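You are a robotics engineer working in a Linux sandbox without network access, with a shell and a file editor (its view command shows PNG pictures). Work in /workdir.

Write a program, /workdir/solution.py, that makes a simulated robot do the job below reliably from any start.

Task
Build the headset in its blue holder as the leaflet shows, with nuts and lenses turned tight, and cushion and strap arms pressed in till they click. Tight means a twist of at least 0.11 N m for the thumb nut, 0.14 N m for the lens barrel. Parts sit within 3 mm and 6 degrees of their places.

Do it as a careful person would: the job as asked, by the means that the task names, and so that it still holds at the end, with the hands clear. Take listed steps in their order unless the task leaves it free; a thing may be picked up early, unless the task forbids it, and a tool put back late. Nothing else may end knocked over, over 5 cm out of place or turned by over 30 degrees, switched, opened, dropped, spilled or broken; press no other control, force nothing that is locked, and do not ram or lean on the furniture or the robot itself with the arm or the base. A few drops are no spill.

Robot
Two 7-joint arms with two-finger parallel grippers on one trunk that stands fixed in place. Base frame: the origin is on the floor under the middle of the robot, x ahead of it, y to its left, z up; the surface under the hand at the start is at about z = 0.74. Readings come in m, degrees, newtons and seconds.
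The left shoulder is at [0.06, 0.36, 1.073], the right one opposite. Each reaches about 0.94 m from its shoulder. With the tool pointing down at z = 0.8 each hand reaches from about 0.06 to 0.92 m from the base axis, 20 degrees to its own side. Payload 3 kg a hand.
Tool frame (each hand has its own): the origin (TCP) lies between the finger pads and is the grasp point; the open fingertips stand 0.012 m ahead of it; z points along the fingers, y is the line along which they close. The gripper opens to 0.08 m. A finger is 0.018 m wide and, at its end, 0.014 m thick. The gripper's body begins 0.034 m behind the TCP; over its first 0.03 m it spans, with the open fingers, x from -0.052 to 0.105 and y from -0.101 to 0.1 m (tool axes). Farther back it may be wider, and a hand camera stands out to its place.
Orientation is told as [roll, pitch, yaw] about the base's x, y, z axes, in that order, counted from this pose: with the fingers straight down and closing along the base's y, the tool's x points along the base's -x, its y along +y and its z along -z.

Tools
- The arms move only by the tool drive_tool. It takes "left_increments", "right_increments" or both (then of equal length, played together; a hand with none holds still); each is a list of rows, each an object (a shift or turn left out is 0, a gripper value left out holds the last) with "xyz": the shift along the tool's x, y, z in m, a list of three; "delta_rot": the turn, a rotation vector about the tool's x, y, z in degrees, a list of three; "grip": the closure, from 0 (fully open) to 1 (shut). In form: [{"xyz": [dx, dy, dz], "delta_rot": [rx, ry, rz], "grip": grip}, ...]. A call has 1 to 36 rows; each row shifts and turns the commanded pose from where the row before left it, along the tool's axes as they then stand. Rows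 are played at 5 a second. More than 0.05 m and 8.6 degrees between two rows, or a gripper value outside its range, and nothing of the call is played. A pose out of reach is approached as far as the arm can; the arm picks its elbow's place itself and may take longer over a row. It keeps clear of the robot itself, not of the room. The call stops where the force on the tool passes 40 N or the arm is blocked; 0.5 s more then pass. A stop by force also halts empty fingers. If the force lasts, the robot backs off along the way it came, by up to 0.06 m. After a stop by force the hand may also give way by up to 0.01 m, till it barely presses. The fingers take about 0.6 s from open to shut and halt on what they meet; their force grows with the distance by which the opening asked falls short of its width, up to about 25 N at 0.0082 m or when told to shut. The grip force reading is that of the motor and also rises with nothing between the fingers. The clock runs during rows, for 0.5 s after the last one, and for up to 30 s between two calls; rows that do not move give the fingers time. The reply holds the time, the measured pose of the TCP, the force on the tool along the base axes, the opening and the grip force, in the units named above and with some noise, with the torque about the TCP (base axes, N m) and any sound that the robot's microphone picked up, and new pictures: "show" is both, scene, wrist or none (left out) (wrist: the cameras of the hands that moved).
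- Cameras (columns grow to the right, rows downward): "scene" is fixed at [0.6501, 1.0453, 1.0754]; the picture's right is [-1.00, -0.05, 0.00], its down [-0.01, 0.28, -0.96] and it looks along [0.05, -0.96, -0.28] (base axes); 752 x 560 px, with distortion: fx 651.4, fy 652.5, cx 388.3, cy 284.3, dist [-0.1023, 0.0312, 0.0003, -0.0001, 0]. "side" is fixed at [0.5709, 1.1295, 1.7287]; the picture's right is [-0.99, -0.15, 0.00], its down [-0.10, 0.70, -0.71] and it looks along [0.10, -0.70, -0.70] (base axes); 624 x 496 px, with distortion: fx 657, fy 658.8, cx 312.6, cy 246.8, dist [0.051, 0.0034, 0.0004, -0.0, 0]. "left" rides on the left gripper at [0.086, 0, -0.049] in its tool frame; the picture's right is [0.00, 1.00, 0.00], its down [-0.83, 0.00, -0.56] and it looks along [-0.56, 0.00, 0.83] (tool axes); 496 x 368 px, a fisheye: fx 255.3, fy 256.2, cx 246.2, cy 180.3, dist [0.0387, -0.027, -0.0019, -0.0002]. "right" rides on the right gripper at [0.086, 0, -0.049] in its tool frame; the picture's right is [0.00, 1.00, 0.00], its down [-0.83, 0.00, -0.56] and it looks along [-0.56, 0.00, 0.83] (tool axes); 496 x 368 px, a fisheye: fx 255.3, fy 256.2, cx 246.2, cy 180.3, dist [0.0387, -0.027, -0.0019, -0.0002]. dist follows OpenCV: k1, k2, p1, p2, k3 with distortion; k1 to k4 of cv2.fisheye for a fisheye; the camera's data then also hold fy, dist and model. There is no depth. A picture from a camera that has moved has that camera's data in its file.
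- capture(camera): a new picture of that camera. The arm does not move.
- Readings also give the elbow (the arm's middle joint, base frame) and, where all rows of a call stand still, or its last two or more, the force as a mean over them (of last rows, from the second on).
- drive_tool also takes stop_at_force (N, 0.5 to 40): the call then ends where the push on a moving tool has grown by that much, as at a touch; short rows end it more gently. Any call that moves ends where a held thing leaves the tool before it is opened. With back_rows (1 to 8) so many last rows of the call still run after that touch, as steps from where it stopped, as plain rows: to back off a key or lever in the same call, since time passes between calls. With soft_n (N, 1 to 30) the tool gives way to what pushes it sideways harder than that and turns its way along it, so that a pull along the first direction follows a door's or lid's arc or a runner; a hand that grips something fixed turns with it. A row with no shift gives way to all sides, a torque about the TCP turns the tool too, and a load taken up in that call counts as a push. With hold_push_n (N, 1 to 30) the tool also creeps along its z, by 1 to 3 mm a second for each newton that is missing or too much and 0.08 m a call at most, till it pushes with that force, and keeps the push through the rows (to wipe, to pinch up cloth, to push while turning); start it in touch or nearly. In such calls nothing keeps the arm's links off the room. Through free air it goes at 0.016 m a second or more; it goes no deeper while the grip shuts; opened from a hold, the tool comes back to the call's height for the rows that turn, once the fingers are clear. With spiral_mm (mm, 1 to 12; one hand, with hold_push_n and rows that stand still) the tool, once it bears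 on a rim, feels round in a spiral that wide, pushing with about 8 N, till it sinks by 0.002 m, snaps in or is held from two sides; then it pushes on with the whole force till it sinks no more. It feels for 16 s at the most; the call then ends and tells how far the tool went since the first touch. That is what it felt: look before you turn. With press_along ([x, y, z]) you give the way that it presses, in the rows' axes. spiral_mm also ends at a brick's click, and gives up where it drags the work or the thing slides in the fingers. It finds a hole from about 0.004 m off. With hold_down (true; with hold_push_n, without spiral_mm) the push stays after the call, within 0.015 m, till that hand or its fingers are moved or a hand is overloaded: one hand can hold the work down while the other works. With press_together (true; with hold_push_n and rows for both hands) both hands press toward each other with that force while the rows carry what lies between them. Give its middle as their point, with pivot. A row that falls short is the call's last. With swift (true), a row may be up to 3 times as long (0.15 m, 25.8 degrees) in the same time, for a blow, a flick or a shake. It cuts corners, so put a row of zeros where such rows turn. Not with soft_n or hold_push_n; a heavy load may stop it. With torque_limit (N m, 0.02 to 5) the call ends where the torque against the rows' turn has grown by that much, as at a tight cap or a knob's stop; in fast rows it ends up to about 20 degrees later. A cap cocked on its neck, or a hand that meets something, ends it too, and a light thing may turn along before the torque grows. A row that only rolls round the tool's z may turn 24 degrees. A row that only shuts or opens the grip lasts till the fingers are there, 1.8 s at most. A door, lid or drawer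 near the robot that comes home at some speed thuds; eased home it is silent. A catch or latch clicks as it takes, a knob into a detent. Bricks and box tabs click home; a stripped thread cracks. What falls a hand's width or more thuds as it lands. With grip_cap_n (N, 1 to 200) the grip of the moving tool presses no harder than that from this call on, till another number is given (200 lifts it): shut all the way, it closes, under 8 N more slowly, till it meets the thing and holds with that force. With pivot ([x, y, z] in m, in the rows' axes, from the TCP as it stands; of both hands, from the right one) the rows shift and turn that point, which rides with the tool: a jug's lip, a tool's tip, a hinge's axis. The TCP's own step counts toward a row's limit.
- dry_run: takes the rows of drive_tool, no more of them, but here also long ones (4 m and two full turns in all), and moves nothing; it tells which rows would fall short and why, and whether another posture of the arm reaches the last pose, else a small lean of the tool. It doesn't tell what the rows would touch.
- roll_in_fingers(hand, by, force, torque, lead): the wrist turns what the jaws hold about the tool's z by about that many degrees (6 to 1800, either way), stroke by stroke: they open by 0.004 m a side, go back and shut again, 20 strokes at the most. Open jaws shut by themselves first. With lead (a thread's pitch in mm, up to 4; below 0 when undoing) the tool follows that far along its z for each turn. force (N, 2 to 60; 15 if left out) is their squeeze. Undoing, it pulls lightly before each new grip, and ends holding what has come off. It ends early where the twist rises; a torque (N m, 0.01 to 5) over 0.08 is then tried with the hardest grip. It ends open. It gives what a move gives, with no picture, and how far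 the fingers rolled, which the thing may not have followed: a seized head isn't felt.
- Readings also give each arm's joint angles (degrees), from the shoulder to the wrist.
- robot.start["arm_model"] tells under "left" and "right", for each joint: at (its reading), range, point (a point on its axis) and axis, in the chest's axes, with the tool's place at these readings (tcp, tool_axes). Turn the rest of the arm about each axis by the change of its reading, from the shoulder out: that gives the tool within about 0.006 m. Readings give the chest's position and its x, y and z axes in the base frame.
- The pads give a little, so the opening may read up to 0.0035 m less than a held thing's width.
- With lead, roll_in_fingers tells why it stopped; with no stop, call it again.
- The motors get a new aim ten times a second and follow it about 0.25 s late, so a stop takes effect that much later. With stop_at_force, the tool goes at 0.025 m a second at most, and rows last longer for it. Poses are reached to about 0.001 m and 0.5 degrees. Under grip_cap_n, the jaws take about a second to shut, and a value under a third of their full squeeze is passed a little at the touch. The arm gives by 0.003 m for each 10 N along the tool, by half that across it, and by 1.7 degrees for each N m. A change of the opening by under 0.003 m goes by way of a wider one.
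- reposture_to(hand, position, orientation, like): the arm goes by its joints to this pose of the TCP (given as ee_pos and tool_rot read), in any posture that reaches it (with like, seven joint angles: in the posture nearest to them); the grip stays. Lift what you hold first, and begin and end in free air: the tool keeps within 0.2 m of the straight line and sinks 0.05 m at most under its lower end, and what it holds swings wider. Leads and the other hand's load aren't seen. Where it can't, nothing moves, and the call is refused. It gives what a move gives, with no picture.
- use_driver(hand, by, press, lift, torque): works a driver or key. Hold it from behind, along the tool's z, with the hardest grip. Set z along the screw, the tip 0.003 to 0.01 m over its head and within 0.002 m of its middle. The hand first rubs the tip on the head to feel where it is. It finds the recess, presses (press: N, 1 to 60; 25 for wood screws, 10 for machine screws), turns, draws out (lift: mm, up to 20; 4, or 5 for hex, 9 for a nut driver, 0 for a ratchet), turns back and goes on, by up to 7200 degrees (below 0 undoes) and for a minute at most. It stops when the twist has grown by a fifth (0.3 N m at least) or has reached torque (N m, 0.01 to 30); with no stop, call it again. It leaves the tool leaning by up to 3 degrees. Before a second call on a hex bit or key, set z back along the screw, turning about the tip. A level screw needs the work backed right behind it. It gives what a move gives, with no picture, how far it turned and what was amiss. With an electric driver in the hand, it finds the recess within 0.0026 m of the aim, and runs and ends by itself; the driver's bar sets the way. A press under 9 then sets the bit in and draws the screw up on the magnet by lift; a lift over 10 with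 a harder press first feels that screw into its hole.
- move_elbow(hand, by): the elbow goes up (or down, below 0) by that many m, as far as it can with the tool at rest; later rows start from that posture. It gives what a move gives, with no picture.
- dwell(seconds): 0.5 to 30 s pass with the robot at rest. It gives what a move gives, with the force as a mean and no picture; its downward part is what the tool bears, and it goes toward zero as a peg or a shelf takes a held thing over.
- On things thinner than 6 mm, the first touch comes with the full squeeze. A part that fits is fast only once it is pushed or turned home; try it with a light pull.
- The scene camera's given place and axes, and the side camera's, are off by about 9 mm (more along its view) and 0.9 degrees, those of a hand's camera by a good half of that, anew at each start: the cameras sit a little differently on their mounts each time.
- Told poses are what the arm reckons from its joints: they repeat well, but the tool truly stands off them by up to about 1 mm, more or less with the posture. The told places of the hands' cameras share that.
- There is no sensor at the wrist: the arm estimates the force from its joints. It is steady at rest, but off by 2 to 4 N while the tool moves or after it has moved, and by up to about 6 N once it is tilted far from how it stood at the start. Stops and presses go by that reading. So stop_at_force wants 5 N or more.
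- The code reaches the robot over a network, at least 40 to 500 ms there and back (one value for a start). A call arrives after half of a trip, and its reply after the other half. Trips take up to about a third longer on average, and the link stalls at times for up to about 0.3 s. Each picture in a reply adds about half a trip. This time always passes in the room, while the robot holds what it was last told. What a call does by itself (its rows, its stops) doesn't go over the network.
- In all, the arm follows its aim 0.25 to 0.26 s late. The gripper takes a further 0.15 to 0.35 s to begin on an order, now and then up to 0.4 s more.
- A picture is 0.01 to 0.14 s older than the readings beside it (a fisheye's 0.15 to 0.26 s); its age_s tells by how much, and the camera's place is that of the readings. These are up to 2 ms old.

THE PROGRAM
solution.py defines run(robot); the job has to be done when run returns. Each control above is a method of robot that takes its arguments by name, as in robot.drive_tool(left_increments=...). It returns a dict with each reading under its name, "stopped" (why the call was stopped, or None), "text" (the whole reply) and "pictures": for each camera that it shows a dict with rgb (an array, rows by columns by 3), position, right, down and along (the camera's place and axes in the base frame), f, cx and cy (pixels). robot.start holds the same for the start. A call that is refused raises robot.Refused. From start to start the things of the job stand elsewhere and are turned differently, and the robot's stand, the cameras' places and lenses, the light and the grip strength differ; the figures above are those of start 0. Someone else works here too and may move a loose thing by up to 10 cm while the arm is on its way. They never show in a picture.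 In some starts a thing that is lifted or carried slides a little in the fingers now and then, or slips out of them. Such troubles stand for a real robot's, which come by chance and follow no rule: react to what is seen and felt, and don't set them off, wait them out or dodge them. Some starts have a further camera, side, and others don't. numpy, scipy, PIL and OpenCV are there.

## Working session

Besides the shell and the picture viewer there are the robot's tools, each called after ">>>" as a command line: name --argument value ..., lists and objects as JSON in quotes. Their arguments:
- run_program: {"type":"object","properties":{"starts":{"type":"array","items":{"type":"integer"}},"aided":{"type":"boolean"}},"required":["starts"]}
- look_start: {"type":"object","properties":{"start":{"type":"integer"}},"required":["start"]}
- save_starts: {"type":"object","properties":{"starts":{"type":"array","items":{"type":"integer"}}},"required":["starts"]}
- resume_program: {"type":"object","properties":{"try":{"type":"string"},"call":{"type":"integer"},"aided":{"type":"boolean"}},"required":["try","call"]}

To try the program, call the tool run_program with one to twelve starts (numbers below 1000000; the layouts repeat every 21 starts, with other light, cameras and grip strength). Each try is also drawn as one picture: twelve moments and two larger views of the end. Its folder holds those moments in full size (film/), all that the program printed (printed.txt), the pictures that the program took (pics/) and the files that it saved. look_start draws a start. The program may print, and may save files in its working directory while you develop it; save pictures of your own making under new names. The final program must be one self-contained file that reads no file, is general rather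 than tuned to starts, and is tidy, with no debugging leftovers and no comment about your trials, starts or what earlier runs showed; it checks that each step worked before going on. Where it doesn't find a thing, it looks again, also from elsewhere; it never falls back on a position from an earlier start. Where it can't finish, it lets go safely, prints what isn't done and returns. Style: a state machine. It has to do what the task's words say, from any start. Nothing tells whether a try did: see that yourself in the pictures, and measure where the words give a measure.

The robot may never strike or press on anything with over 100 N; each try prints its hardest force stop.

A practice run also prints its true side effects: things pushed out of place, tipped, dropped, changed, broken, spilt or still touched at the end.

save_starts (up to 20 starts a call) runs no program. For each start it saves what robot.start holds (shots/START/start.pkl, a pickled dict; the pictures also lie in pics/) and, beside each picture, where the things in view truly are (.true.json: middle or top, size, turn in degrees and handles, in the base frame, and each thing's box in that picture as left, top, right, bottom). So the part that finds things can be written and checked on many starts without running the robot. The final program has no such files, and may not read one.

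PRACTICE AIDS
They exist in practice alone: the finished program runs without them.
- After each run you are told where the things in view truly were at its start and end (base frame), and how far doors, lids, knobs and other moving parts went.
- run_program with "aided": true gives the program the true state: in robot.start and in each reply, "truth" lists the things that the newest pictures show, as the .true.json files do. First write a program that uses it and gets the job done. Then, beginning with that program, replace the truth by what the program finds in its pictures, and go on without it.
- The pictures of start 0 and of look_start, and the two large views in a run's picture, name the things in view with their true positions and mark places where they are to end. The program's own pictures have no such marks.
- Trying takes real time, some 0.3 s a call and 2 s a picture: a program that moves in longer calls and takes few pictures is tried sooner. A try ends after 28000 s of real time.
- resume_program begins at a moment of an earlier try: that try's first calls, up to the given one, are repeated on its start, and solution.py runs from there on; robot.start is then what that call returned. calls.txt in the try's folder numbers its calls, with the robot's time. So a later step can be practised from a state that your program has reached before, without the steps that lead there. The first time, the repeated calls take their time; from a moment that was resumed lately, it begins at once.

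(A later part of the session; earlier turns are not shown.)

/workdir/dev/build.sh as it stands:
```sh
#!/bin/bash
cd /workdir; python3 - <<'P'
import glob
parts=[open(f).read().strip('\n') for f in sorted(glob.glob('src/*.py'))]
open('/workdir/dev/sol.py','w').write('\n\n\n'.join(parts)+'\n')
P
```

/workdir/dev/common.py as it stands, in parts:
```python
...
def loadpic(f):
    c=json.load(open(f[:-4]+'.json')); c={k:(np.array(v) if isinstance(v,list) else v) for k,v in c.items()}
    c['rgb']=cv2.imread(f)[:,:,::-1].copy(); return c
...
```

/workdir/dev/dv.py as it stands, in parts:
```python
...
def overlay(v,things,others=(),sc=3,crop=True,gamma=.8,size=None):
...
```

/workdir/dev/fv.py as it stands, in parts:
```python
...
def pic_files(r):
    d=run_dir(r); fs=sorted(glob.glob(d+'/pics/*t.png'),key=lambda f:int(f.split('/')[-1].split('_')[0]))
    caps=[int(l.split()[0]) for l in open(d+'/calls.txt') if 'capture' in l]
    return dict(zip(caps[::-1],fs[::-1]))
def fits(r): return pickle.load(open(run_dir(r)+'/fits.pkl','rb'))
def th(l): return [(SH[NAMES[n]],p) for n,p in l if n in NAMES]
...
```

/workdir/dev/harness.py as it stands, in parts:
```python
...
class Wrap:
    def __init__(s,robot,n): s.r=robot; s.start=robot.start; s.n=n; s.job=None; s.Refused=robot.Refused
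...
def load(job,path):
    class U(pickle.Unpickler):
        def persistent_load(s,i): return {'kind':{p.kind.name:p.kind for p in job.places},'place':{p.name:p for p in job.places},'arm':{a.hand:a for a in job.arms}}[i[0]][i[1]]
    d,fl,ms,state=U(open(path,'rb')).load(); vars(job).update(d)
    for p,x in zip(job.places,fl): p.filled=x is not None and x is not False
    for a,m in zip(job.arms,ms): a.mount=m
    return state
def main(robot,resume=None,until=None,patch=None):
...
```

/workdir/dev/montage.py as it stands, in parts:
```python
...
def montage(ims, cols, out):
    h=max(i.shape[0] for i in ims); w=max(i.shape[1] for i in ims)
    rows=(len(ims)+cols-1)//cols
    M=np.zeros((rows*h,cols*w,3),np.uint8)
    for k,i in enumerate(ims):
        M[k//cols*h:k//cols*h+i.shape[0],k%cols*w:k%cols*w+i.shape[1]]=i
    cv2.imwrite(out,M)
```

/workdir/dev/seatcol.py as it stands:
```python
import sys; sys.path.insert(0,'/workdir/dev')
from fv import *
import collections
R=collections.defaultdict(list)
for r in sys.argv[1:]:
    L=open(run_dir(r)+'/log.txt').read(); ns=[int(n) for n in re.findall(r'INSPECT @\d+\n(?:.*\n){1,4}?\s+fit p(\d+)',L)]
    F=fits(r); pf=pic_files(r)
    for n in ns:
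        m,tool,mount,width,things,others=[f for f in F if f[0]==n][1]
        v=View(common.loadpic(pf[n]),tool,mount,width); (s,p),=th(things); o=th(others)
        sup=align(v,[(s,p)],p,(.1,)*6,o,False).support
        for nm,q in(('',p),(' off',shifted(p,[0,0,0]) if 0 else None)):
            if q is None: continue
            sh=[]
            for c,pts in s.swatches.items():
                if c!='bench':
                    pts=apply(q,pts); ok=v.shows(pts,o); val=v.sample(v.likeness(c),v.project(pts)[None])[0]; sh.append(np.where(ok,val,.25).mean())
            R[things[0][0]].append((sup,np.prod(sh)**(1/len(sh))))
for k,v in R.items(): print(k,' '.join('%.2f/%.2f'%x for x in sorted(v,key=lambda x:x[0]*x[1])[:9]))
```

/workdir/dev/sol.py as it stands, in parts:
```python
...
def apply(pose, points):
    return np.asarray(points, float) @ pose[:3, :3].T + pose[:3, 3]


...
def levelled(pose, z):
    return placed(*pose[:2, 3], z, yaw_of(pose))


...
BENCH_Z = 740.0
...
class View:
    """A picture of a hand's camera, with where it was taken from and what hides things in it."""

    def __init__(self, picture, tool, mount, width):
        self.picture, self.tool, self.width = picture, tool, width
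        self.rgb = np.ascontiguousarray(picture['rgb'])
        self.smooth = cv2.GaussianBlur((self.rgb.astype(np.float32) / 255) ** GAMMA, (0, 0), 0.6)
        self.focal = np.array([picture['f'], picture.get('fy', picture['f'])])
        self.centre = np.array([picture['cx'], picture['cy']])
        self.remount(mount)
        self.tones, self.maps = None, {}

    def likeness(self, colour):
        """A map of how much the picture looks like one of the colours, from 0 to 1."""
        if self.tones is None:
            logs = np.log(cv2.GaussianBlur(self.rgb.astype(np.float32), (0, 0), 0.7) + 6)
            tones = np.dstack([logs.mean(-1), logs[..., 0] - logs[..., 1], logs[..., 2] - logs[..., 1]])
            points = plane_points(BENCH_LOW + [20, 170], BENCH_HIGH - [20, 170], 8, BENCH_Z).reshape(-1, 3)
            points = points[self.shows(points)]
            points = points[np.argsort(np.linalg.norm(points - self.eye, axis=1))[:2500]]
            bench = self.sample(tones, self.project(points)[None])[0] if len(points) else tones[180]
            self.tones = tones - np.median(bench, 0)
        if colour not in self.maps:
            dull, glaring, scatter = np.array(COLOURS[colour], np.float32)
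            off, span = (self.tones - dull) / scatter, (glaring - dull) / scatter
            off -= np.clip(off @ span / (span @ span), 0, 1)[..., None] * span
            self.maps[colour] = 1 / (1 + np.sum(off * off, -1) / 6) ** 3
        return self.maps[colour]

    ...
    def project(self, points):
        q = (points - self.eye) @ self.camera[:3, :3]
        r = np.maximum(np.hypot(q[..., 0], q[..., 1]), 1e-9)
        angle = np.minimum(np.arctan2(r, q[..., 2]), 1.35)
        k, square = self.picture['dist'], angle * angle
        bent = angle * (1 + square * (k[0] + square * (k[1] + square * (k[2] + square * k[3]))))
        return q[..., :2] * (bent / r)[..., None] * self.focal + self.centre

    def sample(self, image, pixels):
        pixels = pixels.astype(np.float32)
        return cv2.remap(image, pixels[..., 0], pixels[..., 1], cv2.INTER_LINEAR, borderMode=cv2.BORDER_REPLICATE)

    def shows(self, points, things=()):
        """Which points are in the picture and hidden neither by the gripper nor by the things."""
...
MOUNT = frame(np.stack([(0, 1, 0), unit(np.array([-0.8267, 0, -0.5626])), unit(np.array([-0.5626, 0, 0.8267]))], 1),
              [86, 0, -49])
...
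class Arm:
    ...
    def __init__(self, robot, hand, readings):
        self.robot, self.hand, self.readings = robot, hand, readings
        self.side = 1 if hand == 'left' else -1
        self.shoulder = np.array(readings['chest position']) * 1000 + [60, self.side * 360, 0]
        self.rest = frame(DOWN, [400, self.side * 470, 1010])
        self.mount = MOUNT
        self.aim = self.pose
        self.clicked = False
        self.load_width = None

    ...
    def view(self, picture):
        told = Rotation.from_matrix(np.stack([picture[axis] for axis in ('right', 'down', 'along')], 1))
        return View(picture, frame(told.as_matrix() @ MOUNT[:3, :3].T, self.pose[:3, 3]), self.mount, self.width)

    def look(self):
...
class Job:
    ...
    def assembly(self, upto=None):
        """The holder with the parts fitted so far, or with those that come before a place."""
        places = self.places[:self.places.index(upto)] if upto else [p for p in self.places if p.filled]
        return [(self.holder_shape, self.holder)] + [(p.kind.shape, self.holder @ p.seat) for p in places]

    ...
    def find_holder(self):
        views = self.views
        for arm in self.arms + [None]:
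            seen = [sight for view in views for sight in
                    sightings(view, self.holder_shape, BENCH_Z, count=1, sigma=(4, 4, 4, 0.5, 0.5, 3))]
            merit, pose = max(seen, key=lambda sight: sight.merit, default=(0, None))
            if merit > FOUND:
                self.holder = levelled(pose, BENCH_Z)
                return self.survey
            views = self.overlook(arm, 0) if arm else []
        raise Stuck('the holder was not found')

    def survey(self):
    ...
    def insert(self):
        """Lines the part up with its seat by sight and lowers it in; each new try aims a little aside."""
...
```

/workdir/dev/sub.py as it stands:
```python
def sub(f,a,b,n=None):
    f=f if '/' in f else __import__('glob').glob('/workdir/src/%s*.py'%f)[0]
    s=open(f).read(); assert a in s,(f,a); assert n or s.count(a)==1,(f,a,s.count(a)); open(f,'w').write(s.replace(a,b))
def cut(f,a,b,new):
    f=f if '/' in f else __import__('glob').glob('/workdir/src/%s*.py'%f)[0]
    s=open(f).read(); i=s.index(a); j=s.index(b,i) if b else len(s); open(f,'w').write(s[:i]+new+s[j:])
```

```bash
cd /workdir; python3 - <<'P'
import sys; sys.path.insert(0,'/workdir/dev')
from sub import *
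sub('40','''    def __init__(self, picture, tool, mount, width):
        self.picture, self.tool, self.width = picture, tool, width
''','''    def __init__(self, picture, tool, mount, width, covers=()):
        self.picture, self.tool, self.width, self.covers = picture, tool, width, covers
''')
sub('40','''    """A picture of a hand's camera, with where it was taken from and what hides things in it."""''',
'''    """A picture of a hand's camera, with where it was taken from and the things known to cover the bench."""''')
sub('40','''            points = points[self.shows(points)]
''','''            points = points[self.shows(points, self.covers)]
''')
sub('50','''        self.mount = MOUNT
''','''        self.mount, self.covers = MOUNT, ()
''')
sub('50','''self.mount, self.width)
''','''self.mount, self.width, self.covers)
''')
sub('70','''                self.holder = levelled(pose, BENCH_Z)
                return self.survey
''','''                self.holder = levelled(pose, BENCH_Z)
                for each in self.arms:
                    each.covers = self.assembly()
                return self.survey
''')
sub('/workdir/dev/harness.py',"    for a,m in zip(job.arms,ms): a.mount=m\n","    for a,m in zip(job.arms,ms): a.mount=m; a.covers=job.assembly()[:1] if job.holder is not None else ()\n")
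sub('/workdir/dev/seatcol.py',"(s,p),=th(things); o=th(others)","(s,p),=th(things); o=th(others); v.covers=o[:1]")
sub('/workdir/dev/seatcol.py',"len(sh))))","len(sh)),r,n))")
sub('/workdir/dev/seatcol.py',"'%.2f/%.2f'%x for x in sorted(v,key=lambda x:x[0]*x[1])[:9]))","'%.2f/%.2f'%x[:2] for x in sorted(v,key=lambda x:x[0]*x[1])[:7]),min(v,key=lambda x:x[0]*x[1])[2:])")
P
dev/build.sh; python3 dev/seatcol.py 27_16 27_1 28_35 28_21 28_25 28_32 28_33 28_28
```

```text
camera module 0.37/0.00 0.72/0.04 0.73/0.04 0.73/0.05 0.73/0.06 0.70/0.09 0.78/0.11 ('28_33', 80)
main board 0.51/0.21 0.60/0.26 0.57/0.32 0.50/0.39 0.63/0.39 0.58/0.60 0.67/0.76 ('28_35', 109)
fan 0.38/0.81 0.43/0.72 0.58/0.67 0.57/0.74 0.61/0.72 0.57/0.78 0.56/0.83 ('27_16', 102)
battery 0.30/0.13 0.72/0.61 0.70/0.64 0.70/0.72 0.77/0.72 0.76/0.85 0.74/0.93 ('28_28', 188)
screen carrier 0.65/0.29 0.60/0.51 0.61/0.54 0.59/0.67 0.51/0.83 0.62/0.93 ('28_25', 169)
eye screen 0.09/0.29 0.60/0.54 0.64/0.54 0.62/0.60 0.70/0.58 0.75/0.56 0.67/0.65 ('28_35', 195)
visor housing 0.53/0.64 0.56/0.60 0.54/0.63 0.56/0.65 0.51/0.83 0.53/0.95 ('28_35', 214)
thumb nut 0.72/0.40 0.67/0.52 0.66/0.57 0.66/0.62 0.69/0.63 0.67/0.66 0.62/0.77 ('27_1', 272)
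lens barrel 0.43/0.72 0.39/0.78 0.37/0.85 0.38/0.87 0.44/0.77 0.43/0.79 0.43/0.80 ('28_35', 350)
face cushion 0.47/0.57 0.44/0.69 0.48/0.64 0.54/0.57 0.50/0.69 0.53/0.71 ('28_21', 337)
strap arm 0.51/0.07 0.54/0.08 0.43/0.10 0.57/0.08 0.51/0.10 0.50/0.11 0.65/0.10 ('28_21', 399)
```

```bash
cd /workdir; cat > /tmp/t.py <<'P'
import sys; sys.path.insert(0,'/workdir/dev')
from fv import *
ims=[]
for r,n in (('28_28',71),('28_28',85),('28_28',188),('28_21',399),('28_35',109)):
    m,tool,mount,width,things,others=[f for f in fits(r) if f[0]==n][1]
    v=View(common.loadpic(pic_files(r)[n]),tool,mount,width,th(others)[:1]); (s,p),=th(things); v.likeness('bench')
    for c,pts in s.swatches.items():
        if c!='bench':
            pts=apply(p,pts); ok=v.shows(pts,th(others)); t=v.sample(v.tones,v.project(pts)[None])[0][ok]; print(r,n,c,ok.sum(),np.median(t,0),COLOURS[c][:2])
    ims.append(overlay(v,[(s,p)],th(others),size=(370,280)))
montage(ims,4,'/workdir/v/a.png')
P
python3 /tmp/t.py
```

```text
28_28 71 orange 8 [-0.96  0.41 -0.66] ((-0.45, 0.38, -0.46), (0.1, 0.2, -0.16))
28_28 85 orange 8 [-1.11  0.41 -0.61] ((-0.45, 0.38, -0.46), (0.1, 0.2, -0.16))
28_28 188 brass 8 [-0.67 -0.22 -0.61] ((-0.65, 0.25, -1.3), (0.45, 0.06, -0.2))
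28_28 188 label 6 [-0.41 -0.05 -0.04] ((-0.1, -0.05, 0.08), (0.6, -0.01, 0.02))
28_21 399 white 12 [-0.24 -0.04  0.04] ((0.2, -0.03, 0.05), (0.6, 0.0, 0.0))
28_21 399 dark 0 [nan nan nan] ((-1.9, -0.04, 0.07), (-0.55, -0.04, 0.07))
28_35 109 green 23 [-1.05 -0.49 -0.19] ((-0.75, -0.72, -0.28), (-0.25, -0.3, -0.1))
numpy/_core/fromnumeric.py:3860: RuntimeWarning: Mean of empty slice.
  return _methods._mean(a, axis=axis, dtype=dtype,
numpy/_core/_methods.py:136: RuntimeWarning: invalid value encountered in divide
  ret = um.true_divide(
```

View /workdir/v/a.png

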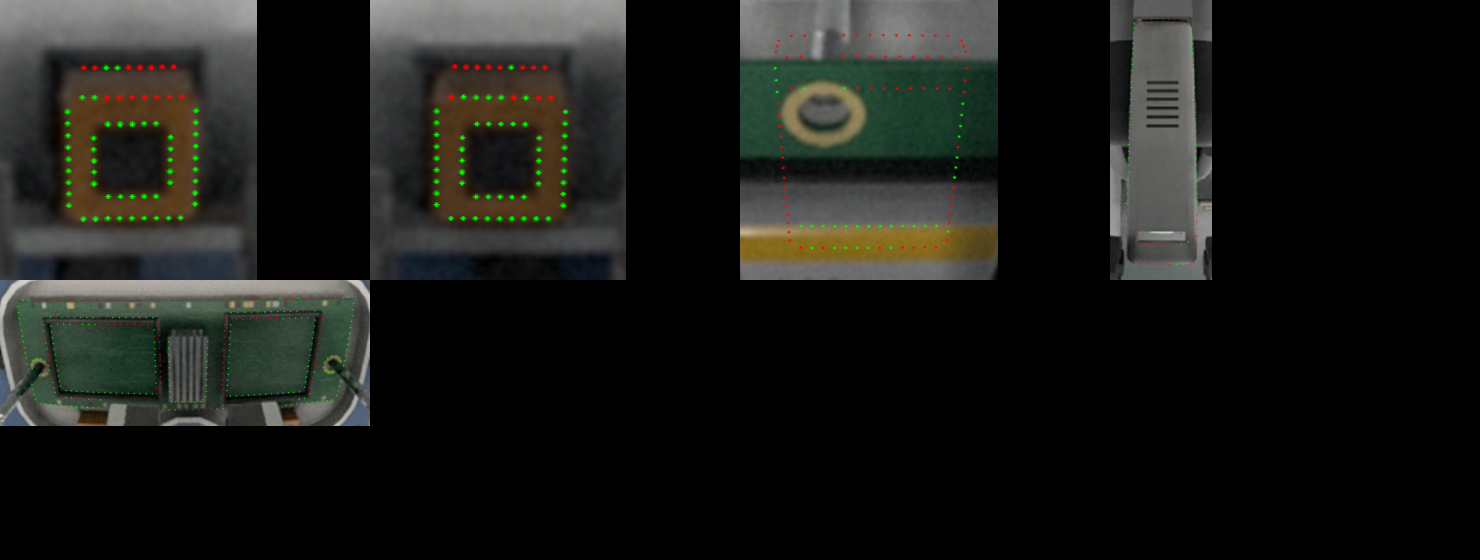

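```bash
cd /workdir; wc -l src/*.py; cat src/70_job.py
```

```text
   12 src/00_head.py
   92 src/10_geometry.py
  139 src/20_shape.py
  217 src/30_models.py
  129 src/35_parts.py
  281 src/40_vision.py
  212 src/50_arm.py
  207 src/60_planning.py
  542 src/70_job.py
 1831 total
# ---------------------------------------------------------------- the job

FOUND, LIKELY = 0.3, 0.17
MOVED = 130.0
TOUCH = 8.0
STAYED, SLID, SWUNG = (0.3, 0.3, 0.3, 0.3, 0.4, 0.3), (0.7, 0.3, 3.5, 0.5, 2.5, 0.5), (1.5, 0.3, 3.5, 0.5, 11, 0.5)
NUDGES = 1.3 * np.array([(0, 0, 0), (1, 0, 0), (-1, 0, 0), (0, -1, 0), (0, 1, 0),
                         (1, -1, 0), (-1, -1, 0), (1, 1, 0), (-1, 1, 0)])
SEATED, ASKEW = (0.7, 0.7, 0.5, 0.3, 0.3, 0.7), (1.5, 1.5, 2.5, 2.0, 2.0, 2.0)
FACING_ROBOT = (-120, -60)
OUTLOOKS = (630, 420), (845, 350), (600, 140)


class Stuck(Exception):
    """The job can't go on."""


class Job:
    """The state machine: each state is a method that returns the next state."""

    def __init__(self, robot):
        readings = dict(robot.start)
        self.arms = [Arm(robot, hand, readings) for hand in ('left', 'right')]
        self.places = leaflet_places()
        self.loose = [Part(place.kind) for place in self.places]
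        self.holder_shape, self.cover_shape = holder_shape(), cover_shape()
        self.leaflet_shape, self.stand_shape, self.brink_shape = leaflet_shape(), stand_shape(), brink_shape()
        self.holder = self.stand = None
        self.views = [arm.view(readings['pictures'][arm.hand]) for arm in self.arms if arm.hand in readings['pictures']]
        self.place = self.part = self.plan = self.held = None
        self.tries = collections.Counter()

    def step(self, state):
        """Runs a state and gives the next one."""
        try:
            return state()
        except Dropped:
            return self.recover
        except Blocked:
            return self.back_off if self.plan else self.give_up
        except Stuck as why:
            print(f'Giving up: {why}.')
            return self.give_up

    def count(self, what, most):
        """Counts a try at the present place, and gives up after too many."""
        self.tries[what] += 1
        if self.tries[what] > most:
            raise Stuck(f'too many tries to {what} the {self.place.name}')
        return self.tries[what]

    # What is where.

    def assembly(self, upto=None):
        """The holder with the parts fitted so far, or with those that come before a place."""
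        places = self.places[:self.places.index(upto)] if upto else [p for p in self.places if p.filled]
        return [(self.holder_shape, self.holder)] + [(p.kind.shape, self.holder @ p.seat) for p in places]

    def things(self, without=None, upto=None):
        things = [(part.kind.shape, part.pose) for part in self.loose if part is not without and part.pose is not None]
        if self.stand is not None:
            things.append((self.stand_shape, self.stand))
        return things + ([(self.brink_shape, self.holder)] + self.assembly(upto) if self.holder is not None else [])

    def note_parts(self, views, kinds, low=BENCH_LOW, high=BENCH_HIGH, least=FOUND):
        """Takes the best sightings between two corners of the bench as the places of loose parts."""
        seen = []
        for kind in kinds:
            wanted, sure = sum(part.kind is kind for part in self.loose), []
            for view in views:
                for merit, pose in sightings(view, kind.shape, BENCH_Z, low, high, wanted + 2) if len(sure) < wanted else ():
                    seen.append((merit, kind, levelled(pose, BENCH_Z)))
                    if merit > 0.5 and all(distance(pose, other) > 14 for other in sure):
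                        sure.append(pose)
        unmatched = list(self.loose)
        for merit, kind, pose in sorted(seen, key=lambda sight: -sight[0]):
            gaps = {part: 15 if part.pose is None else distance(part.pose, pose) for part in unmatched if part.kind is kind}
            part = min(gaps, key=gaps.get, default=None)
            if part and gaps[part] < MOVED and merit > (least if gaps[part] <= 15 else 0.45):
                if room(apply(pose, [(0, 0, 1)]), self.things(part)) > 3:
                    part.pose = pose
                    unmatched.remove(part)

    def sight_assembly(self, view, others):
        """Corrects the headset's pose, which has some play in the holder, by its outermost parts."""
        housing = next(index for index, place in enumerate(self.places) if place.name == 'visor housing')
        things = [(self.cover_shape, self.holder)] + self.assembly()[1:]
        fit = align(view, things[housing + 1:] or things, self.holder, (1.2, 1.2, 0.5, 0.08, 0.08, 0.5), others)
        holder = levelled(fit.change @ self.holder, BENCH_Z)
        if fit.count > 180 and fit.support > (0.3 if distance(holder, self.holder) < 1.5 else 0.42):
            self.plan = self.plan._replace(goal=holder @ inverse(self.holder) @ self.plan.goal)
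            self.holder = holder

    def sight_load(self, view):
        """Corrects how the part sits in the fingers, where it may have slid."""
        shape, pose = self.part.kind.shape, view.tool @ self.held
        across = unit(np.cross(view.tool[:3, 1], UP))
        about = frame(np.stack([across, view.tool[:3, 1], np.cross(across, view.tool[:3, 1])], 1), view.tool[:3, 3])
        stayed, slid, swung = (align(view, [(shape, pose)], about, sigma, self.assembly()) for sigma in (STAYED, SLID, SWUNG))
        fit = slid if slid.support > stayed.support + 0.06 else stayed
        fit = swung if swung.support > fit.support + 0.1 else fit
        self.held = inverse(view.tool) @ fit.change @ pose

    def sight_both(self):
        view = self.plan.arm.look()
        self.sight_load(view)
        self.sight_assembly(view, [(self.part.kind.shape, view.tool @ self.held)])

    # Getting about.

    def travel(self, arm, goal, opening=None):
        """Goes up, across and down to a pose, no higher than need be."""
        start, things = arm.pose, self.things(self.part if self.held is not None else None)
        points, radii = gripper_balls(round(max(arm.width, opening or 0)))
        if self.held is not None:
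            load = apply(self.held, solid_points(self.part.kind.shape))
            points, radii = np.r_[points, load], np.r_[radii, np.zeros(len(load))]
        floor = BENCH_Z + (14 if self.held is not None or distance(start, goal) < 60 else 65)

        def clear(pose):
            there = apply(pose, points)
            return there[:, 2].min() > floor and room(there, things, radii, 10) > 9

        for level in min(start[2, 3], goal[2, 3]) + np.arange(0, 260, 10):
            up, over = (raised(pose, max(0, level - pose[2, 3])) for pose in (start, goal))
            if clear(up) and clear(over) and all(map(clear, arm.arc(up, over, 14))):
                break
        rise = straight(start, up, 18) + [up] if distance(start, up) > 0 else []
        sink = [over] + straight(over, goal, 18) if distance(over, goal) > 0 else []
        grips = {len(rise): opening} if opening is not None and abs(opening - arm.width) > 3 else None
        stopped = arm.follow(rise + arm.arc(up, over) + (sink + [goal] if self.held is None else []), grips)
        arm.settle()
        if sink and self.held is not None and not stopped:
            stopped = arm.move(goal, 5, stop_at_force=1.5 * TOUCH)
        if stopped and distance(arm.pose, goal) > 8:
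            raise Blocked()

    def make_way(self, arm):
        """Sends the other arm to rest."""
        for other in self.arms:
            if other is not arm and distance(other.pose, other.rest) > 20:
                self.travel(other, other.rest)

    def look_at(self, arm, target, yaw, gap, tilts=(15, 0, -15, 30, -30)):
        """A view of a point from a side and a distance that the arm can manage, or None."""
        for farther, tilt in itertools.product((0, 60, 120), tilts):
            pose = arm.viewpoint(np.array(target, float), yaw, tilt, gap + farther)
            if strain(arm, pose, 0) < 1 and gripper_room(pose, WIDEST, self.things(), 21) > 20:
                with contextlib.suppress(Blocked):
                    self.make_way(arm)
                    self.travel(arm, pose, WIDEST)
                    return arm.look()
                arm.rise(30)
        return None

    def overlook(self, arm, yaw):
        """Views of an arm's half of the bench."""
        middle = 0 if self.holder is None else self.holder[1, 3]
        return list(filter(None, (self.look_at(arm, (x, middle + arm.side * y, BENCH_Z), yaw, 300) for x, y in OUTLOOKS)))

    # The states that find things.

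    def find_holder(self):
        views = self.views
        for arm in self.arms + [None]:
            seen = [sight for view in views for sight in
                    sightings(view, self.holder_shape, BENCH_Z, count=1, sigma=(4, 4, 4, 0.5, 0.5, 3))]
            merit, pose = max(seen, key=lambda sight: sight.merit, default=(0, None))
            if merit > FOUND:
                self.holder = levelled(pose, BENCH_Z)
                for each in self.arms:
                    each.covers = self.assembly()
                return self.survey
            views = self.overlook(arm, 0) if arm else []
        raise Stuck('the holder was not found')

    def survey(self):
        """Learns how each camera sits from views of the holder, and finds the parts."""
        wide, close = [], []
        for arm in self.arms[::-1]:
            outlooks, views = self.overlook(arm, 0), []
            for gaps in (220, 160), (160, 220):
                views += filter(None, (self.look_at(arm, self.holder[:3, 3], arm.side * yaw, gap)
                                       for yaw, gap in zip((0, 50, -20, -65, -185, -130), itertools.cycle(gaps))))
                if (holder := calibrate(arm, views, self.holder_shape, self.holder)) is not None:
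                    break
            else:
                raise Stuck(f'the {arm.hand} camera does not show the holder well enough')
            self.holder = holder
            for view in outlooks:
                view.remount(arm.mount)
            wide, close = wide + outlooks, close + views
        self.views = []
        self.note_parts(wide + close, dict.fromkeys(part.kind for part in self.loose))
        return self.find_leaflet

    def find_leaflet(self):
        """Finds the leaflet, which the hands have to keep clear of."""
        behind = self.holder @ placed(0, 190)
        low, high = behind[:2, 3] - [100, 250], behind[:2, 3] + [120, 250]
        for arm, yaw in itertools.product(self.arms, (0, 180)):
            view = self.look_at(arm, behind[:3, 3] + [0, 0, 50], yaw, 380, (-10, -25) if yaw == 0 else (50, 40))
            seen = sightings(view, self.leaflet_shape, BENCH_Z, low, high, 2, yaws=FACING_ROBOT) if view else []
            if seen and seen[0].merit > FOUND:
                self.stand = seen[0].pose @ LEAN
                return self.choose
        self.stand = behind @ LEAN
        return self.choose

    def search(self):
        """Looks over the whole bench for a part that the next place needs."""
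        kind = self.place.kind
        least = FOUND if self.count('find', 4) == 1 else LIKELY
        for yaw, arm in itertools.product((0, 180), self.arms):
            self.note_parts(self.overlook(arm, yaw), [kind], least=least)
            if any(part.kind is kind and part.pose is not None for part in self.loose):
                break
        return self.choose

    def relocate(self):
        """Looks from farther off at the surroundings of where the part was last seen."""
        arm, part = self.plan.arm, self.part
        spot, part.pose = part.pose[:2, 3], None
        for turned, least in (0, FOUND), (60, FOUND), (-60, LIKELY):
            view = self.look_at(arm, (*spot, BENCH_Z), arm.twist(arm.pose)[0] + turned, 240) or arm.look()
            self.note_parts([view], dict.fromkeys(other.kind for other in self.loose), spot - MOVED, spot + MOVED, least)
            if part.pose is not None:
                break
        return self.choose

    # The states that move a part.

    def choose(self):
        """Settles which part moves next, and how."""
        place = next((place for place in self.places if not place.filled), None)
        if place is None:
            return self.finish
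        if place is not self.place:
            self.place, self.tries = place, collections.Counter()
        self.count('fetch', 24)
        if any(self.plan_ahead(part) for part in self.loose):
            return self.approach
        parts = [part for part in self.loose if part.kind is place.kind and part.pose is not None]
        if not parts:
            return self.search
        plans = [(plan_move(self.arms, part, self.holder @ place.seat, self.things(part)), part) for part in parts]
        plans = [(plan, part) for plan, part in plans if plan]
        if plans:
            self.plan, self.part = min(plans, key=lambda option: option[0].cost + 2 * (not option[0].final))
            return self.approach
        raise Stuck(f'no hand can take the {place.kind.name}')

    def plan_ahead(self, part):
        """Plans to move a part away now if the growing headset would keep the hands from it."""
        if part.pose is None or part.kind is self.place.kind or distance(part.pose, self.holder) > 230:
            return False
        place = [place for place in self.places if place.kind is part.kind][-1]
        if within_grasp(self.arms, part, self.assembly(place)):
            return False
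        things = self.things(part)
        holds = pick_holds(self.arms, part, things)
        plan = staged_plan(self.arms, holds, part, self.holder @ place.seat, things, self.things(part, place))
        if plan:
            self.plan, self.part = plan, part
        return plan is not None

    def approach(self):
        """Brings the open hand over the part and looks whether it still lies there."""
        arm, part = self.plan.arm, self.part
        self.make_way(arm)
        self.travel(arm, raised(part.pose @ self.plan.grasp.pose, LOOK_HEIGHT), self.plan.opening)
        view, shape, was, others = arm.look(), part.kind.shape, part.pose, self.things(part)
        fit = align(view, [(shape, was)], was, lying(shape, 1.5), others)
        if fit.support < 0.6:
            wide = align(view, [(shape, was)], was, lying(shape, 6.0), others)
            fit = wide if wide.support > fit.support + 0.08 else fit
        pose = fit.change @ was
        if fit.support < 0.55 and fit.support * view.colour_match(shape, pose, others) < LIKELY:
            part.distrust(self.plan.grasp)
            return self.relocate
        part.pose = levelled(pose, BENCH_Z) if was[2, 3] < BENCH_Z + 1 else pose
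        return self.pick if distance(was, pose) < 4 else self.choose

    def pick(self):
        """Takes the part and measures how it sits in the fingers."""
        arm, part, grasp = self.plan.arm, self.part, self.plan.grasp
        tool = part.pose @ grasp.pose
        arm.move(raised(tool, 22))
        arm.move(tool, 4, stop_at_force=TOUCH)
        if arm.pose[2, 3] < tool[2, 3] + 2:
            arm.set_opening(0)
            if -(4 if grasp.firm else 20) < arm.width - grasp.width < 2 and arm.width > 1:
                doubt = (0.8, 0.8, 0.15, 0.1, 0.1, 2) if grasp.firm else (8, 8, 0.15, 0.1, 0.1, 15)
                merit, pose = sighting(arm.look(), part.kind.shape, part.pose, doubt, self.things(part))
                self.held, arm.load_width = inverse(arm.pose) @ (pose if merit > 0.12 else part.pose), arm.width
                return self.carry if self.plan.final else self.set_down
            arm.set_opening(self.plan.opening)
        part.distrust(grasp)
        arm.rise(LOOK_HEIGHT)
        return self.relocate

    def let_go(self):
        """Stops pushing, so that the fingers won't sink beside the part, and opens them."""
        arm = self.plan.arm
        arm.move(raised(arm.pose, 0.2))
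        self.part.pose, self.held = arm.pose @ self.held, None
        opening = max(arm.width, self.plan.grasp.width) + RELEASE_GAP
        roomy = gripper_room(raised(arm.pose, 1), opening + RELEASE_GAP, self.things(self.part)) > 1
        arm.set_opening(opening + RELEASE_GAP * roomy)

    def set_down(self):
        """Lays the part on the free spot."""
        arm = self.plan.arm
        tool = self.plan.goal @ inverse(self.held)
        self.travel(arm, raised(tool, 18))
        arm.move(raised(tool, -1), 3, stop_at_force=TOUCH)
        self.let_go()
        self.part.pose = levelled(self.part.pose, BENCH_Z)
        self.part.moves += 1
        arm.rise(LOOK_HEIGHT)
        return self.choose

    def put_back(self):
        """Takes the part in the fingers to a free spot."""
        arm, part = self.plan.arm, self.part
        hold = Hold(0.0, arm, self.plan.grasp, self.plan.opening)
        plan = plan_to_spot([hold], part.kind, arm.pose[:2, 3] - [150, 0], self.things(part))
        if plan is None:
            raise Stuck(f'there is no room to lay the {part.kind.name} down')
        self.plan = plan
        return self.set_down

    def carry(self):
        """Brings the part over its seat. A big one would hide the headset, so it halts beside it for a look."""
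        arm, kind = self.plan.arm, self.part.kind
        if kind.shape.radius > 50:
            self.travel(arm, shifted(self.over_seat(kind.hover + 30), -90 * self.holder[:3, 1]))
            self.sight_both()
            if self.swung():
                return self.put_back
        self.travel(arm, self.over_seat(kind.hover + 8))
        return self.insert

    # The states that fit a part.

    def over_seat(self, height):
        """The tool's pose that holds the part at a height over its seat."""
        return raised(self.plan.goal @ inverse(self.held), height)

    def short_of_seat(self):
        """How far the part in the fingers stands over where it should bear."""
        return (self.plan.arm.pose @ self.held)[2, 3] - self.plan.goal[2, 3] - self.part.kind.proud

    def swung(self):
        """Whether the part has turned in the fingers too far to be fitted."""
        return tilt_of(self.held @ self.plan.grasp.pose) > (4.5 if self.part.kind.thread else 8)

    def lower(self, tool):
        """Lowers the part until it bears; where it catches, eases it in with small circles."""
        arm, proud, before = self.plan.arm, self.part.kind.proud, math.inf
        arm.move(raised(tool, -2), 2, stop_at_force=TOUCH)
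        while 1.3 < (short := self.short_of_seat()) < before - 1:
            pressed, before = raised(tool, proud + short - 2), short
            ring = [shifted(pressed, [radius * math.cos(angle), radius * math.sin(angle), 0])
                    for radius, angle in zip(np.linspace(0.6, 2.0, 15), np.arange(15) * np.pi / 3)]
            arm.follow(ring + [pressed], stop_at_force=2.5 * TOUCH)
            tool = shifted(tool, (arm.pose - tool)[:3, 3] * [1, 1, 0])
            arm.move(raised(tool, proud + self.short_of_seat() + 0.5))
            arm.move(raised(tool, -2), 2, stop_at_force=TOUCH)

    def takes_both_studs(self, tool):
        """Lowers a part that rocks in the fingers just past the studs' tips, and looks if it stays level."""
        arm = self.plan.arm
        arm.move(raised(tool, self.part.kind.hover - 7), 1.5, stop_at_force=TOUCH)
        self.sight_load(arm.look())
        return tilt_of(arm.pose @ self.held) < 1.5 and self.short_of_seat() < self.part.kind.hover - 5

    def insert(self):
        """Lines the part up with its seat by sight and lowers it in; each new try aims a little aside."""
        arm, kind = self.plan.arm, self.part.kind
        tries = self.count('insert', 3 * len(NUDGES)) % len(NUDGES)
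        arm.settle()
        self.sight_both()
        if self.swung():
            return self.put_back
        tool = shifted(self.over_seat(0), NUDGES[tries - 1] @ self.holder[:3, :3].T)
        arm.move(raised(tool, kind.hover))
        arm.clicked = False
        if not kind.rocks or self.takes_both_studs(tool):
            self.lower(tool)
            self.sight_both()
            if 1.3 < self.short_of_seat() < 6:
                self.lower(self.over_seat(0))
        if self.short_of_seat() > 1.8:
            arm.move(raised(arm.pose, tool[2, 3] + kind.hover + 8 - arm.pose[2, 3]), 4)
            if tries:
                return self.insert if tries % 5 else self.carry
            self.part.distrust(self.plan.grasp)
            return self.put_back
        if kind.proud:
            return self.screw if kind.thread else self.click
        self.let_go()
        return self.inspect

    def height_on_thread(self, expected):
        """How far the part is seen to stand over its seat."""
        goal = self.plan.goal
        fit = align(self.plan.arm.look(), [(self.part.kind.shape, raised(goal, expected))], goal,
                    (0.5, 0.5, 1.5, 0.05, 0.05, 0.01), self.assembly())
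        return expected + apply(fit.change, goal[:3, 3])[2] - goal[2, 3]

    def stroke_range(self):
        """The pose where a stroke begins on the seated part, and the stroke's angle."""
        tool = raised(self.plan.goal @ self.plan.grasp.pose, 1.0)
        back, forth = free_roll(self.plan.arm, tool, self.plan.grasp.width, self.assembly())
        return tool @ placed(yaw=back), forth - back

    def screw(self):
        """Starts the part on its thread."""
        arm, thread = self.plan.arm, self.part.kind.thread
        start, angle = self.stroke_range()
        ahead = angle - arm.twist(start)[0] + arm.twist(arm.pose)[0]
        arm.move(raised(arm.pose, -0.5))
        self.part.pose, self.held, arm.load_width = self.plan.goal, None, None
        arm.drive(rolls(min(ahead, 0.7 * thread.angle)))
        return self.run_down if thread.angle > 2 * angle else self.tighten

    def run_down(self):
        """Runs the part down a long thread with light strokes of the wrist, and ends with a firm one."""
        arm, kind = self.plan.arm, self.part.kind
        loose, light = self.plan.grasp.width + RELEASE_GAP, self.plan.grasp.width - 2
        start, angle = self.stroke_range()
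        advance, height = kind.proud * angle / kind.thread.angle, kind.proud
        for _ in range(4):
            count, was = max(2, round(height / advance)), height
            for _ in range(count):
                height = max(0, height - advance)
                arm.stroke(raised(start, max(0, height - 1)), loose, angle, light)
            height = self.height_on_thread(height)
            if height < 0.4 or height > was - count * advance / 3:
                break
        arm.stroke(start, loose, angle, 0)
        return self.tighten

    def tighten(self):
        """Turns the part on until the wrist feels the twist that it needs."""
        arm, thread, loose = self.plan.arm, self.part.kind.thread, self.plan.grasp.width + RELEASE_GAP
        start, angle = self.stroke_range()
        if self.count('tighten', 16) % 4 == 0 and thread.angle > 2 * angle:
            arm.stroke(start, loose, angle, 0)
        arm.stroke(start @ placed(yaw=max(0, angle - 75) / 2), loose)
        reply = arm.call('roll_in_fingers', hand=arm.hand, by=55, force=25, torque=thread.torque)
        return self.inspect if 'rose to the torque' in reply['text'] else self.tighten

    def click(self):
        """Presses the part in with the grip until it clicks."""
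        arm = self.plan.arm
        if not arm.clicked:
            resting = arm.aim
            arm.move(raised(resting, -8), 2)
            arm.move(resting, 4)
        self.let_go()
        return self.inspect if arm.clicked else self.press

    def press(self):
        """Presses on the part from above with the fingertips."""
        tries = self.count('press in', 3)
        self.plan.arm.rise(40)
        self.part.pose = self.plan.goal
        ways = [(strain(arm, self.holder @ way.pose, 25) + way.cost + (arm is not self.plan.arm), arm, way)
                for arm in self.arms for way in self.place.presses]
        _, arm, way = min(ways, key=lambda option: option[0])
        tool = self.holder @ way.pose
        self.plan = self.plan._replace(arm=arm)
        self.make_way(arm)
        self.travel(arm, raised(tool, 20), way.width)
        arm.set_opening(way.width)
        arm.clicked = False
        arm.move(raised(tool, -14), 2, stop_at_force=15 + 6 * tries)
        return self.inspect if arm.clicked else self.press

    def inspect(self):
        """Looks whether the part sits in its place; one that sits askew counts as loose again."""
        arm, part = self.plan.arm, self.part
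        arm.rise(40)
        view, shape = arm.look(), part.kind.shape
        self.sight_assembly(view, [(shape, self.plan.goal)])
        goal = self.plan.goal
        seated, askew = (align(view, [(shape, goal)], goal, sigma, self.assembly()) for sigma in (SEATED, ASKEW))
        points = apply(goal, solid_points(shape))
        off = (apply(askew.change, points) - points)[:, 2].max()
        if not part.kind.proud and off > 2.5 and askew.support > max(0.5, seated.support + 0.12):
            self.count('seat', 4)
            part.pose = askew.change @ goal
            return self.choose
        self.place.filled = True
        self.loose.remove(part)
        return self.choose

    # The states after a mishap, and the last ones.

    def recover(self):
        """Goes on after the part has slipped out of the fingers."""
        arm = self.plan.arm
        self.part.pose, self.held = arm.pose @ self.held, None
        arm.rise(30)
        return self.relocate

    def back_off(self):
        """Goes on after an arm was stopped on its way."""
        self.count('reach', 6)
        for arm in self.arms:
            if distance(arm.pose, arm.rest) > 20:
                arm.rise(40)
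        if self.part in self.loose:
            self.part.distrust(self.plan.grasp)
        return self.choose if self.held is None else self.put_back

    def give_up(self):
        """Lays down what a hand holds, and opens the fingers."""
        with contextlib.suppress(Blocked, Dropped, Stuck):
            if self.held is not None:
                self.put_back()
                self.set_down()
            elif self.plan:
                self.plan.arm.set_opening(self.plan.opening)
        return self.finish

    def finish(self):
        """Takes the hands clear and tells what isn't done."""
        for arm in self.arms:
            with contextlib.suppress(Blocked, Dropped):
                self.travel(arm, arm.rest)
        missing = [place.name for place in self.places if not place.filled]
        print('Not fitted: ' + ', '.join(missing) + '.' if missing else 'The headset is built.')


def run(robot):
    job = Job(robot)
    state = job.find_holder
    while state:
        state = job.step(state)
```

```bash
cd /workdir; cat src/50_arm.py
```

```text
# ---------------------------------------------------------------- the arms

MOUNT = frame(np.stack([(0, 1, 0), unit(np.array([-0.8267, 0, -0.5626])), unit(np.array([-0.5626, 0, 0.8267]))], 1),
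              [86, 0, -49])
WRIST = 207.0
WIDEST = 80.0
STILL = {'xyz': [0, 0, 0]}


class Dropped(Exception):
    """The part has left the fingers."""


class Blocked(Exception):
    """An arm did not get where it was sent, or its order was refused."""


def swing_and_twist(pose):
    """A tool's attitude as the lean of its axis from straight down, and the turn before that lean."""
    axis = np.cross([0, 0, -1.0], pose[:3, 2])
    swing = unit(axis) * math.degrees(math.atan2(np.linalg.norm(axis), -pose[2, 2]))
    return swing, yaw_of(turn(swing).T @ pose[:3, :3] @ DOWN)


def attitude(swing, twist):
    return turn(swing) @ turn([0, 0, twist]) @ DOWN


def closure(opening):
    return float(np.clip(1 - opening / WIDEST, 0, 1))


def straight(start, end, step, turn_step=6.0):
    """Poses along the straight way between two poses, without the first."""
    spin = turn_of(start[:3, :3].T @ end[:3, :3])
    count = max(1, math.ceil(distance(start, end) / step), math.ceil(np.linalg.norm(spin) / turn_step))
    return [frame(start[:3, :3] @ turn(spin * s), start[:3, 3] * (1 - s) + end[:3, 3] * s)
            for s in np.arange(1, count + 1) / count]


def row_between(start, end):
    step = six_of(inverse(start) @ end)
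    return {'xyz': (step[:3] / 1000).tolist(), 'delta_rot': step[3:].tolist()}


def rolls(angle):
    """Rows that roll a tool about its own axis and let it come to rest."""
    count = math.ceil(abs(angle) / 23.5)
    return [{'delta_rot': [0, 0, angle / count]} for _ in range(count)] + [STILL]


class Arm:
    """One arm with its gripper and camera. Both arms share the newest readings.

    The joints stick and slip by a few tenths of a millimetre. So rows count from the aim, the
    pose that the arm is held to, which follows the readings only in part.
    """

    def __init__(self, robot, hand, readings):
        self.robot, self.hand, self.readings = robot, hand, readings
        self.side = 1 if hand == 'left' else -1
        self.shoulder = np.array(readings['chest position']) * 1000 + [60, self.side * 360, 0]
        self.rest = frame(DOWN, [400, self.side * 470, 1010])
        self.mount, self.covers = MOUNT, ()
        self.aim = self.pose
        self.clicked = False
        self.load_width = None

    @property
    def pose(self):
        axes = Rotation.from_euler('xyz', self.readings[self.hand + '_tool_rot'], degrees=True).as_matrix()
        return frame(axes @ DOWN, np.array(self.readings[self.hand + '_ee_pos']) * 1000)

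    @property
    def width(self):
        return self.readings[self.hand + '_width'] * 1000

    @property
    def force(self):
        return np.array(self.readings[self.hand + '_ft_force'])

    def spare_reach(self, pose):
        """How much farther the wrist could be from the shoulder."""
        way = self.shoulder - apply(pose, [0, 0, -WRIST])
        along = way @ pose[:3, 2]
        return 719 - math.hypot(along, math.sqrt(max(way @ way - along * along, 0)) - 88)

    def twist(self, pose):
        """The tool's turn about its axis, and how far that is from the middle of the wrist's range."""
        x, y, _ = apply(pose, [0, 0, -WRIST]) - self.shoulder
        middle = math.degrees(math.atan2(y, x)) - self.side * 45
        off = wrap(swing_and_twist(pose)[1] - middle)
        return middle + off, off

    def spare_twist(self, pose):
        return 164 - abs(self.twist(pose)[1])

    def arc(self, start, end, step=35.0):
        """Poses from one pose to another that keep the wrist in its range and on a straight way."""
        swings = np.array([swing_and_twist(pose)[0] for pose in (start, end)])
        twists = np.array([self.twist(pose)[0] for pose in (start, end)])
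        wrists = np.array([apply(pose, [0, 0, -WRIST]) for pose in (start, end)])
        turning = abs(twists[1] - twists[0]) + np.linalg.norm(swings[1] - swings[0])
        count = max(1, math.ceil((distance(start, end) + 1.5 * np.linalg.norm(swings[1] - swings[0])) / step),
                    math.ceil(turning / 7.5))
        poses = []
        for s in np.arange(1, count + 1) / count:
            mix = np.array([1 - s, s])
            axes = attitude(mix @ swings, mix @ twists)
            x, y, _ = mix @ wrists + WRIST * axes[:, 2]
            poses.append(frame(axes, [x, y, mix @ [start[2, 3], end[2, 3]]]))
        return poses

    def call(self, control, **arguments):
        try:
            reply = getattr(self.robot, control)(**arguments)
        except self.robot.Refused as refusal:
            raise Blocked() from refusal
        self.readings.update(reply)
        self.clicked |= 'snap' in reply['text'] or 'click' in reply['text']
        self.aim = self.pose
        return reply

    def drive(self, rows, **options):
        """Plays rows; tells why they stopped short, or None."""
        for first in range(0, len(rows), 36):
            aim = self.aim
            reply = self.call('drive_tool', **{self.hand + '_increments': rows[first:first + 36]}, **options)
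            if self.load_width is not None and (self.width < self.load_width - 7 or 'left the' in str(reply['stopped'])):
                self.load_width = None
                raise Dropped()
            if reply['stopped'] or 'out of reach' in reply['text']:
                return reply['stopped'] or 'out of reach'
            for row in rows[first:first + 36]:
                aim = aim @ motion(np.r_[np.array(row.get('xyz', NOWHERE)) * 1000, row.get('delta_rot', NOWHERE)])
            error = six_of(inverse(aim) @ self.pose)
            self.aim = aim @ motion(0.4 * error) if np.abs(error).max() < 1.3 else aim
        return None

    def settle(self):
        """Takes the drift of a long way out of the aim. The tool has to be in free air."""
        error = six_of(inverse(self.aim) @ self.pose)
        self.aim = self.aim @ motion(error - np.clip(error, -0.5, 0.5))

    def follow(self, poses, grips=None, **options):
        """Goes through the poses, with new openings at some."""
        rows = [row_between(a, b) for a, b in itertools.pairwise([self.aim] + poses)] + [dict(STILL)]
        for index, opening in (grips or {}).items():
            rows[index]['grip'] = closure(opening)
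        return self.drive(rows, **options)

    def move(self, pose, step=15.0, **options):
        return self.follow(straight(self.aim, pose, step), **options)

    def rise(self, height):
        """Goes straight up, and toward the shoulder where the arm is too short for that."""
        pose = raised(self.pose, height)
        inward = unit((self.shoulder - pose[:3, 3]) * [1, 1, 0])
        return self.move(shifted(pose, inward * max(0, 3 - self.spare_reach(pose))))

    def set_opening(self, opening):
        self.load_width = None
        self.drive([{'grip': closure(opening)}, STILL])

    def stroke(self, start, opening, angle=0.0, squeeze=None):
        """Opens and winds back to a pose on the same axis; then grips and rolls forward by an angle."""
        self.load_width = None
        wind = self.twist(self.aim)[0] - self.twist(start)[0]
        rows = [{'grip': closure(opening)}, row_between(self.aim, start @ placed(yaw=-wind))] + rolls(wind)
        if angle:
            rows += [{'grip': closure(squeeze)}, STILL] + rolls(angle)
        return self.drive(rows)

    def view(self, picture):
        told = Rotation.from_matrix(np.stack([picture[axis] for axis in ('right', 'down', 'along')], 1))
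        return View(picture, frame(told.as_matrix() @ MOUNT[:3, :3].T, self.pose[:3, 3]), self.mount, self.width, self.covers)

    def look(self):
        return self.view(self.robot.capture(camera=self.hand)['pictures'][self.hand])

    def viewpoint(self, target, yaw, tilt, gap):
        """The tool's pose that has the target in the middle of the picture, a gap from the camera."""
        axes = turn([0, 0, yaw]) @ turn([0, tilt, 0]) @ DOWN
        return frame(axes, target - axes @ apply(MOUNT, [0, 0, gap]))


def calibrate(arm, views, shape, guess):
    """Sets the camera's true mount from views of one thing on the bench; gives that thing's pose, or None."""
    pose, doubt = guess, np.array([8, 8, 8, 0.6, 0.6, 2])
    wobble = np.diag(np.array([0.3, 0.3, 0.3, 0.06, 0.06, 0.06]) ** 2)
    for share in 1, 0.6, 0.35, 0.15, 0.15:
        seen = []
        for view in views:
            view.remount(arm.mount)
            fit = max((align(view, [(shape, pose)], pose, doubt * k) for k in {share, 0.15}), key=lambda fit: fit.support)
            if fit.support > (0.3 if share > 0.5 else 0.5):
                weight = np.linalg.inv(np.linalg.inv(fit.information + 1e-3 * np.eye(6)) + wobble) * fit.support ** 2 * 2
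                seen.append((view.tool, inverse(view.camera) @ fit.change @ pose, np.linalg.cholesky(weight).T))
        if len(seen) < 3 and share < 0.5:
            return None
        level = levelled(pose, BENCH_Z)

        def errors(x):
            mount, back = MOUNT @ motion(x[:6]), inverse(level @ motion(x[6:]))
            return np.concatenate([root @ six_of(back @ tool @ mount @ there) for tool, there, root in seen]
                                  + [x / [6, 6, 10, 0.7, 0.7, 0.7, 20, 20, 0.4, 0.08, 0.08, 5]])

        x = optimize.least_squares(errors, np.zeros(12), loss='soft_l1', f_scale=2.0).x
        arm.mount, pose = MOUNT @ motion(x[:6]), level @ motion(x[6:])
    for view in views:
        view.remount(arm.mount)
    return levelled(pose, BENCH_Z)
```

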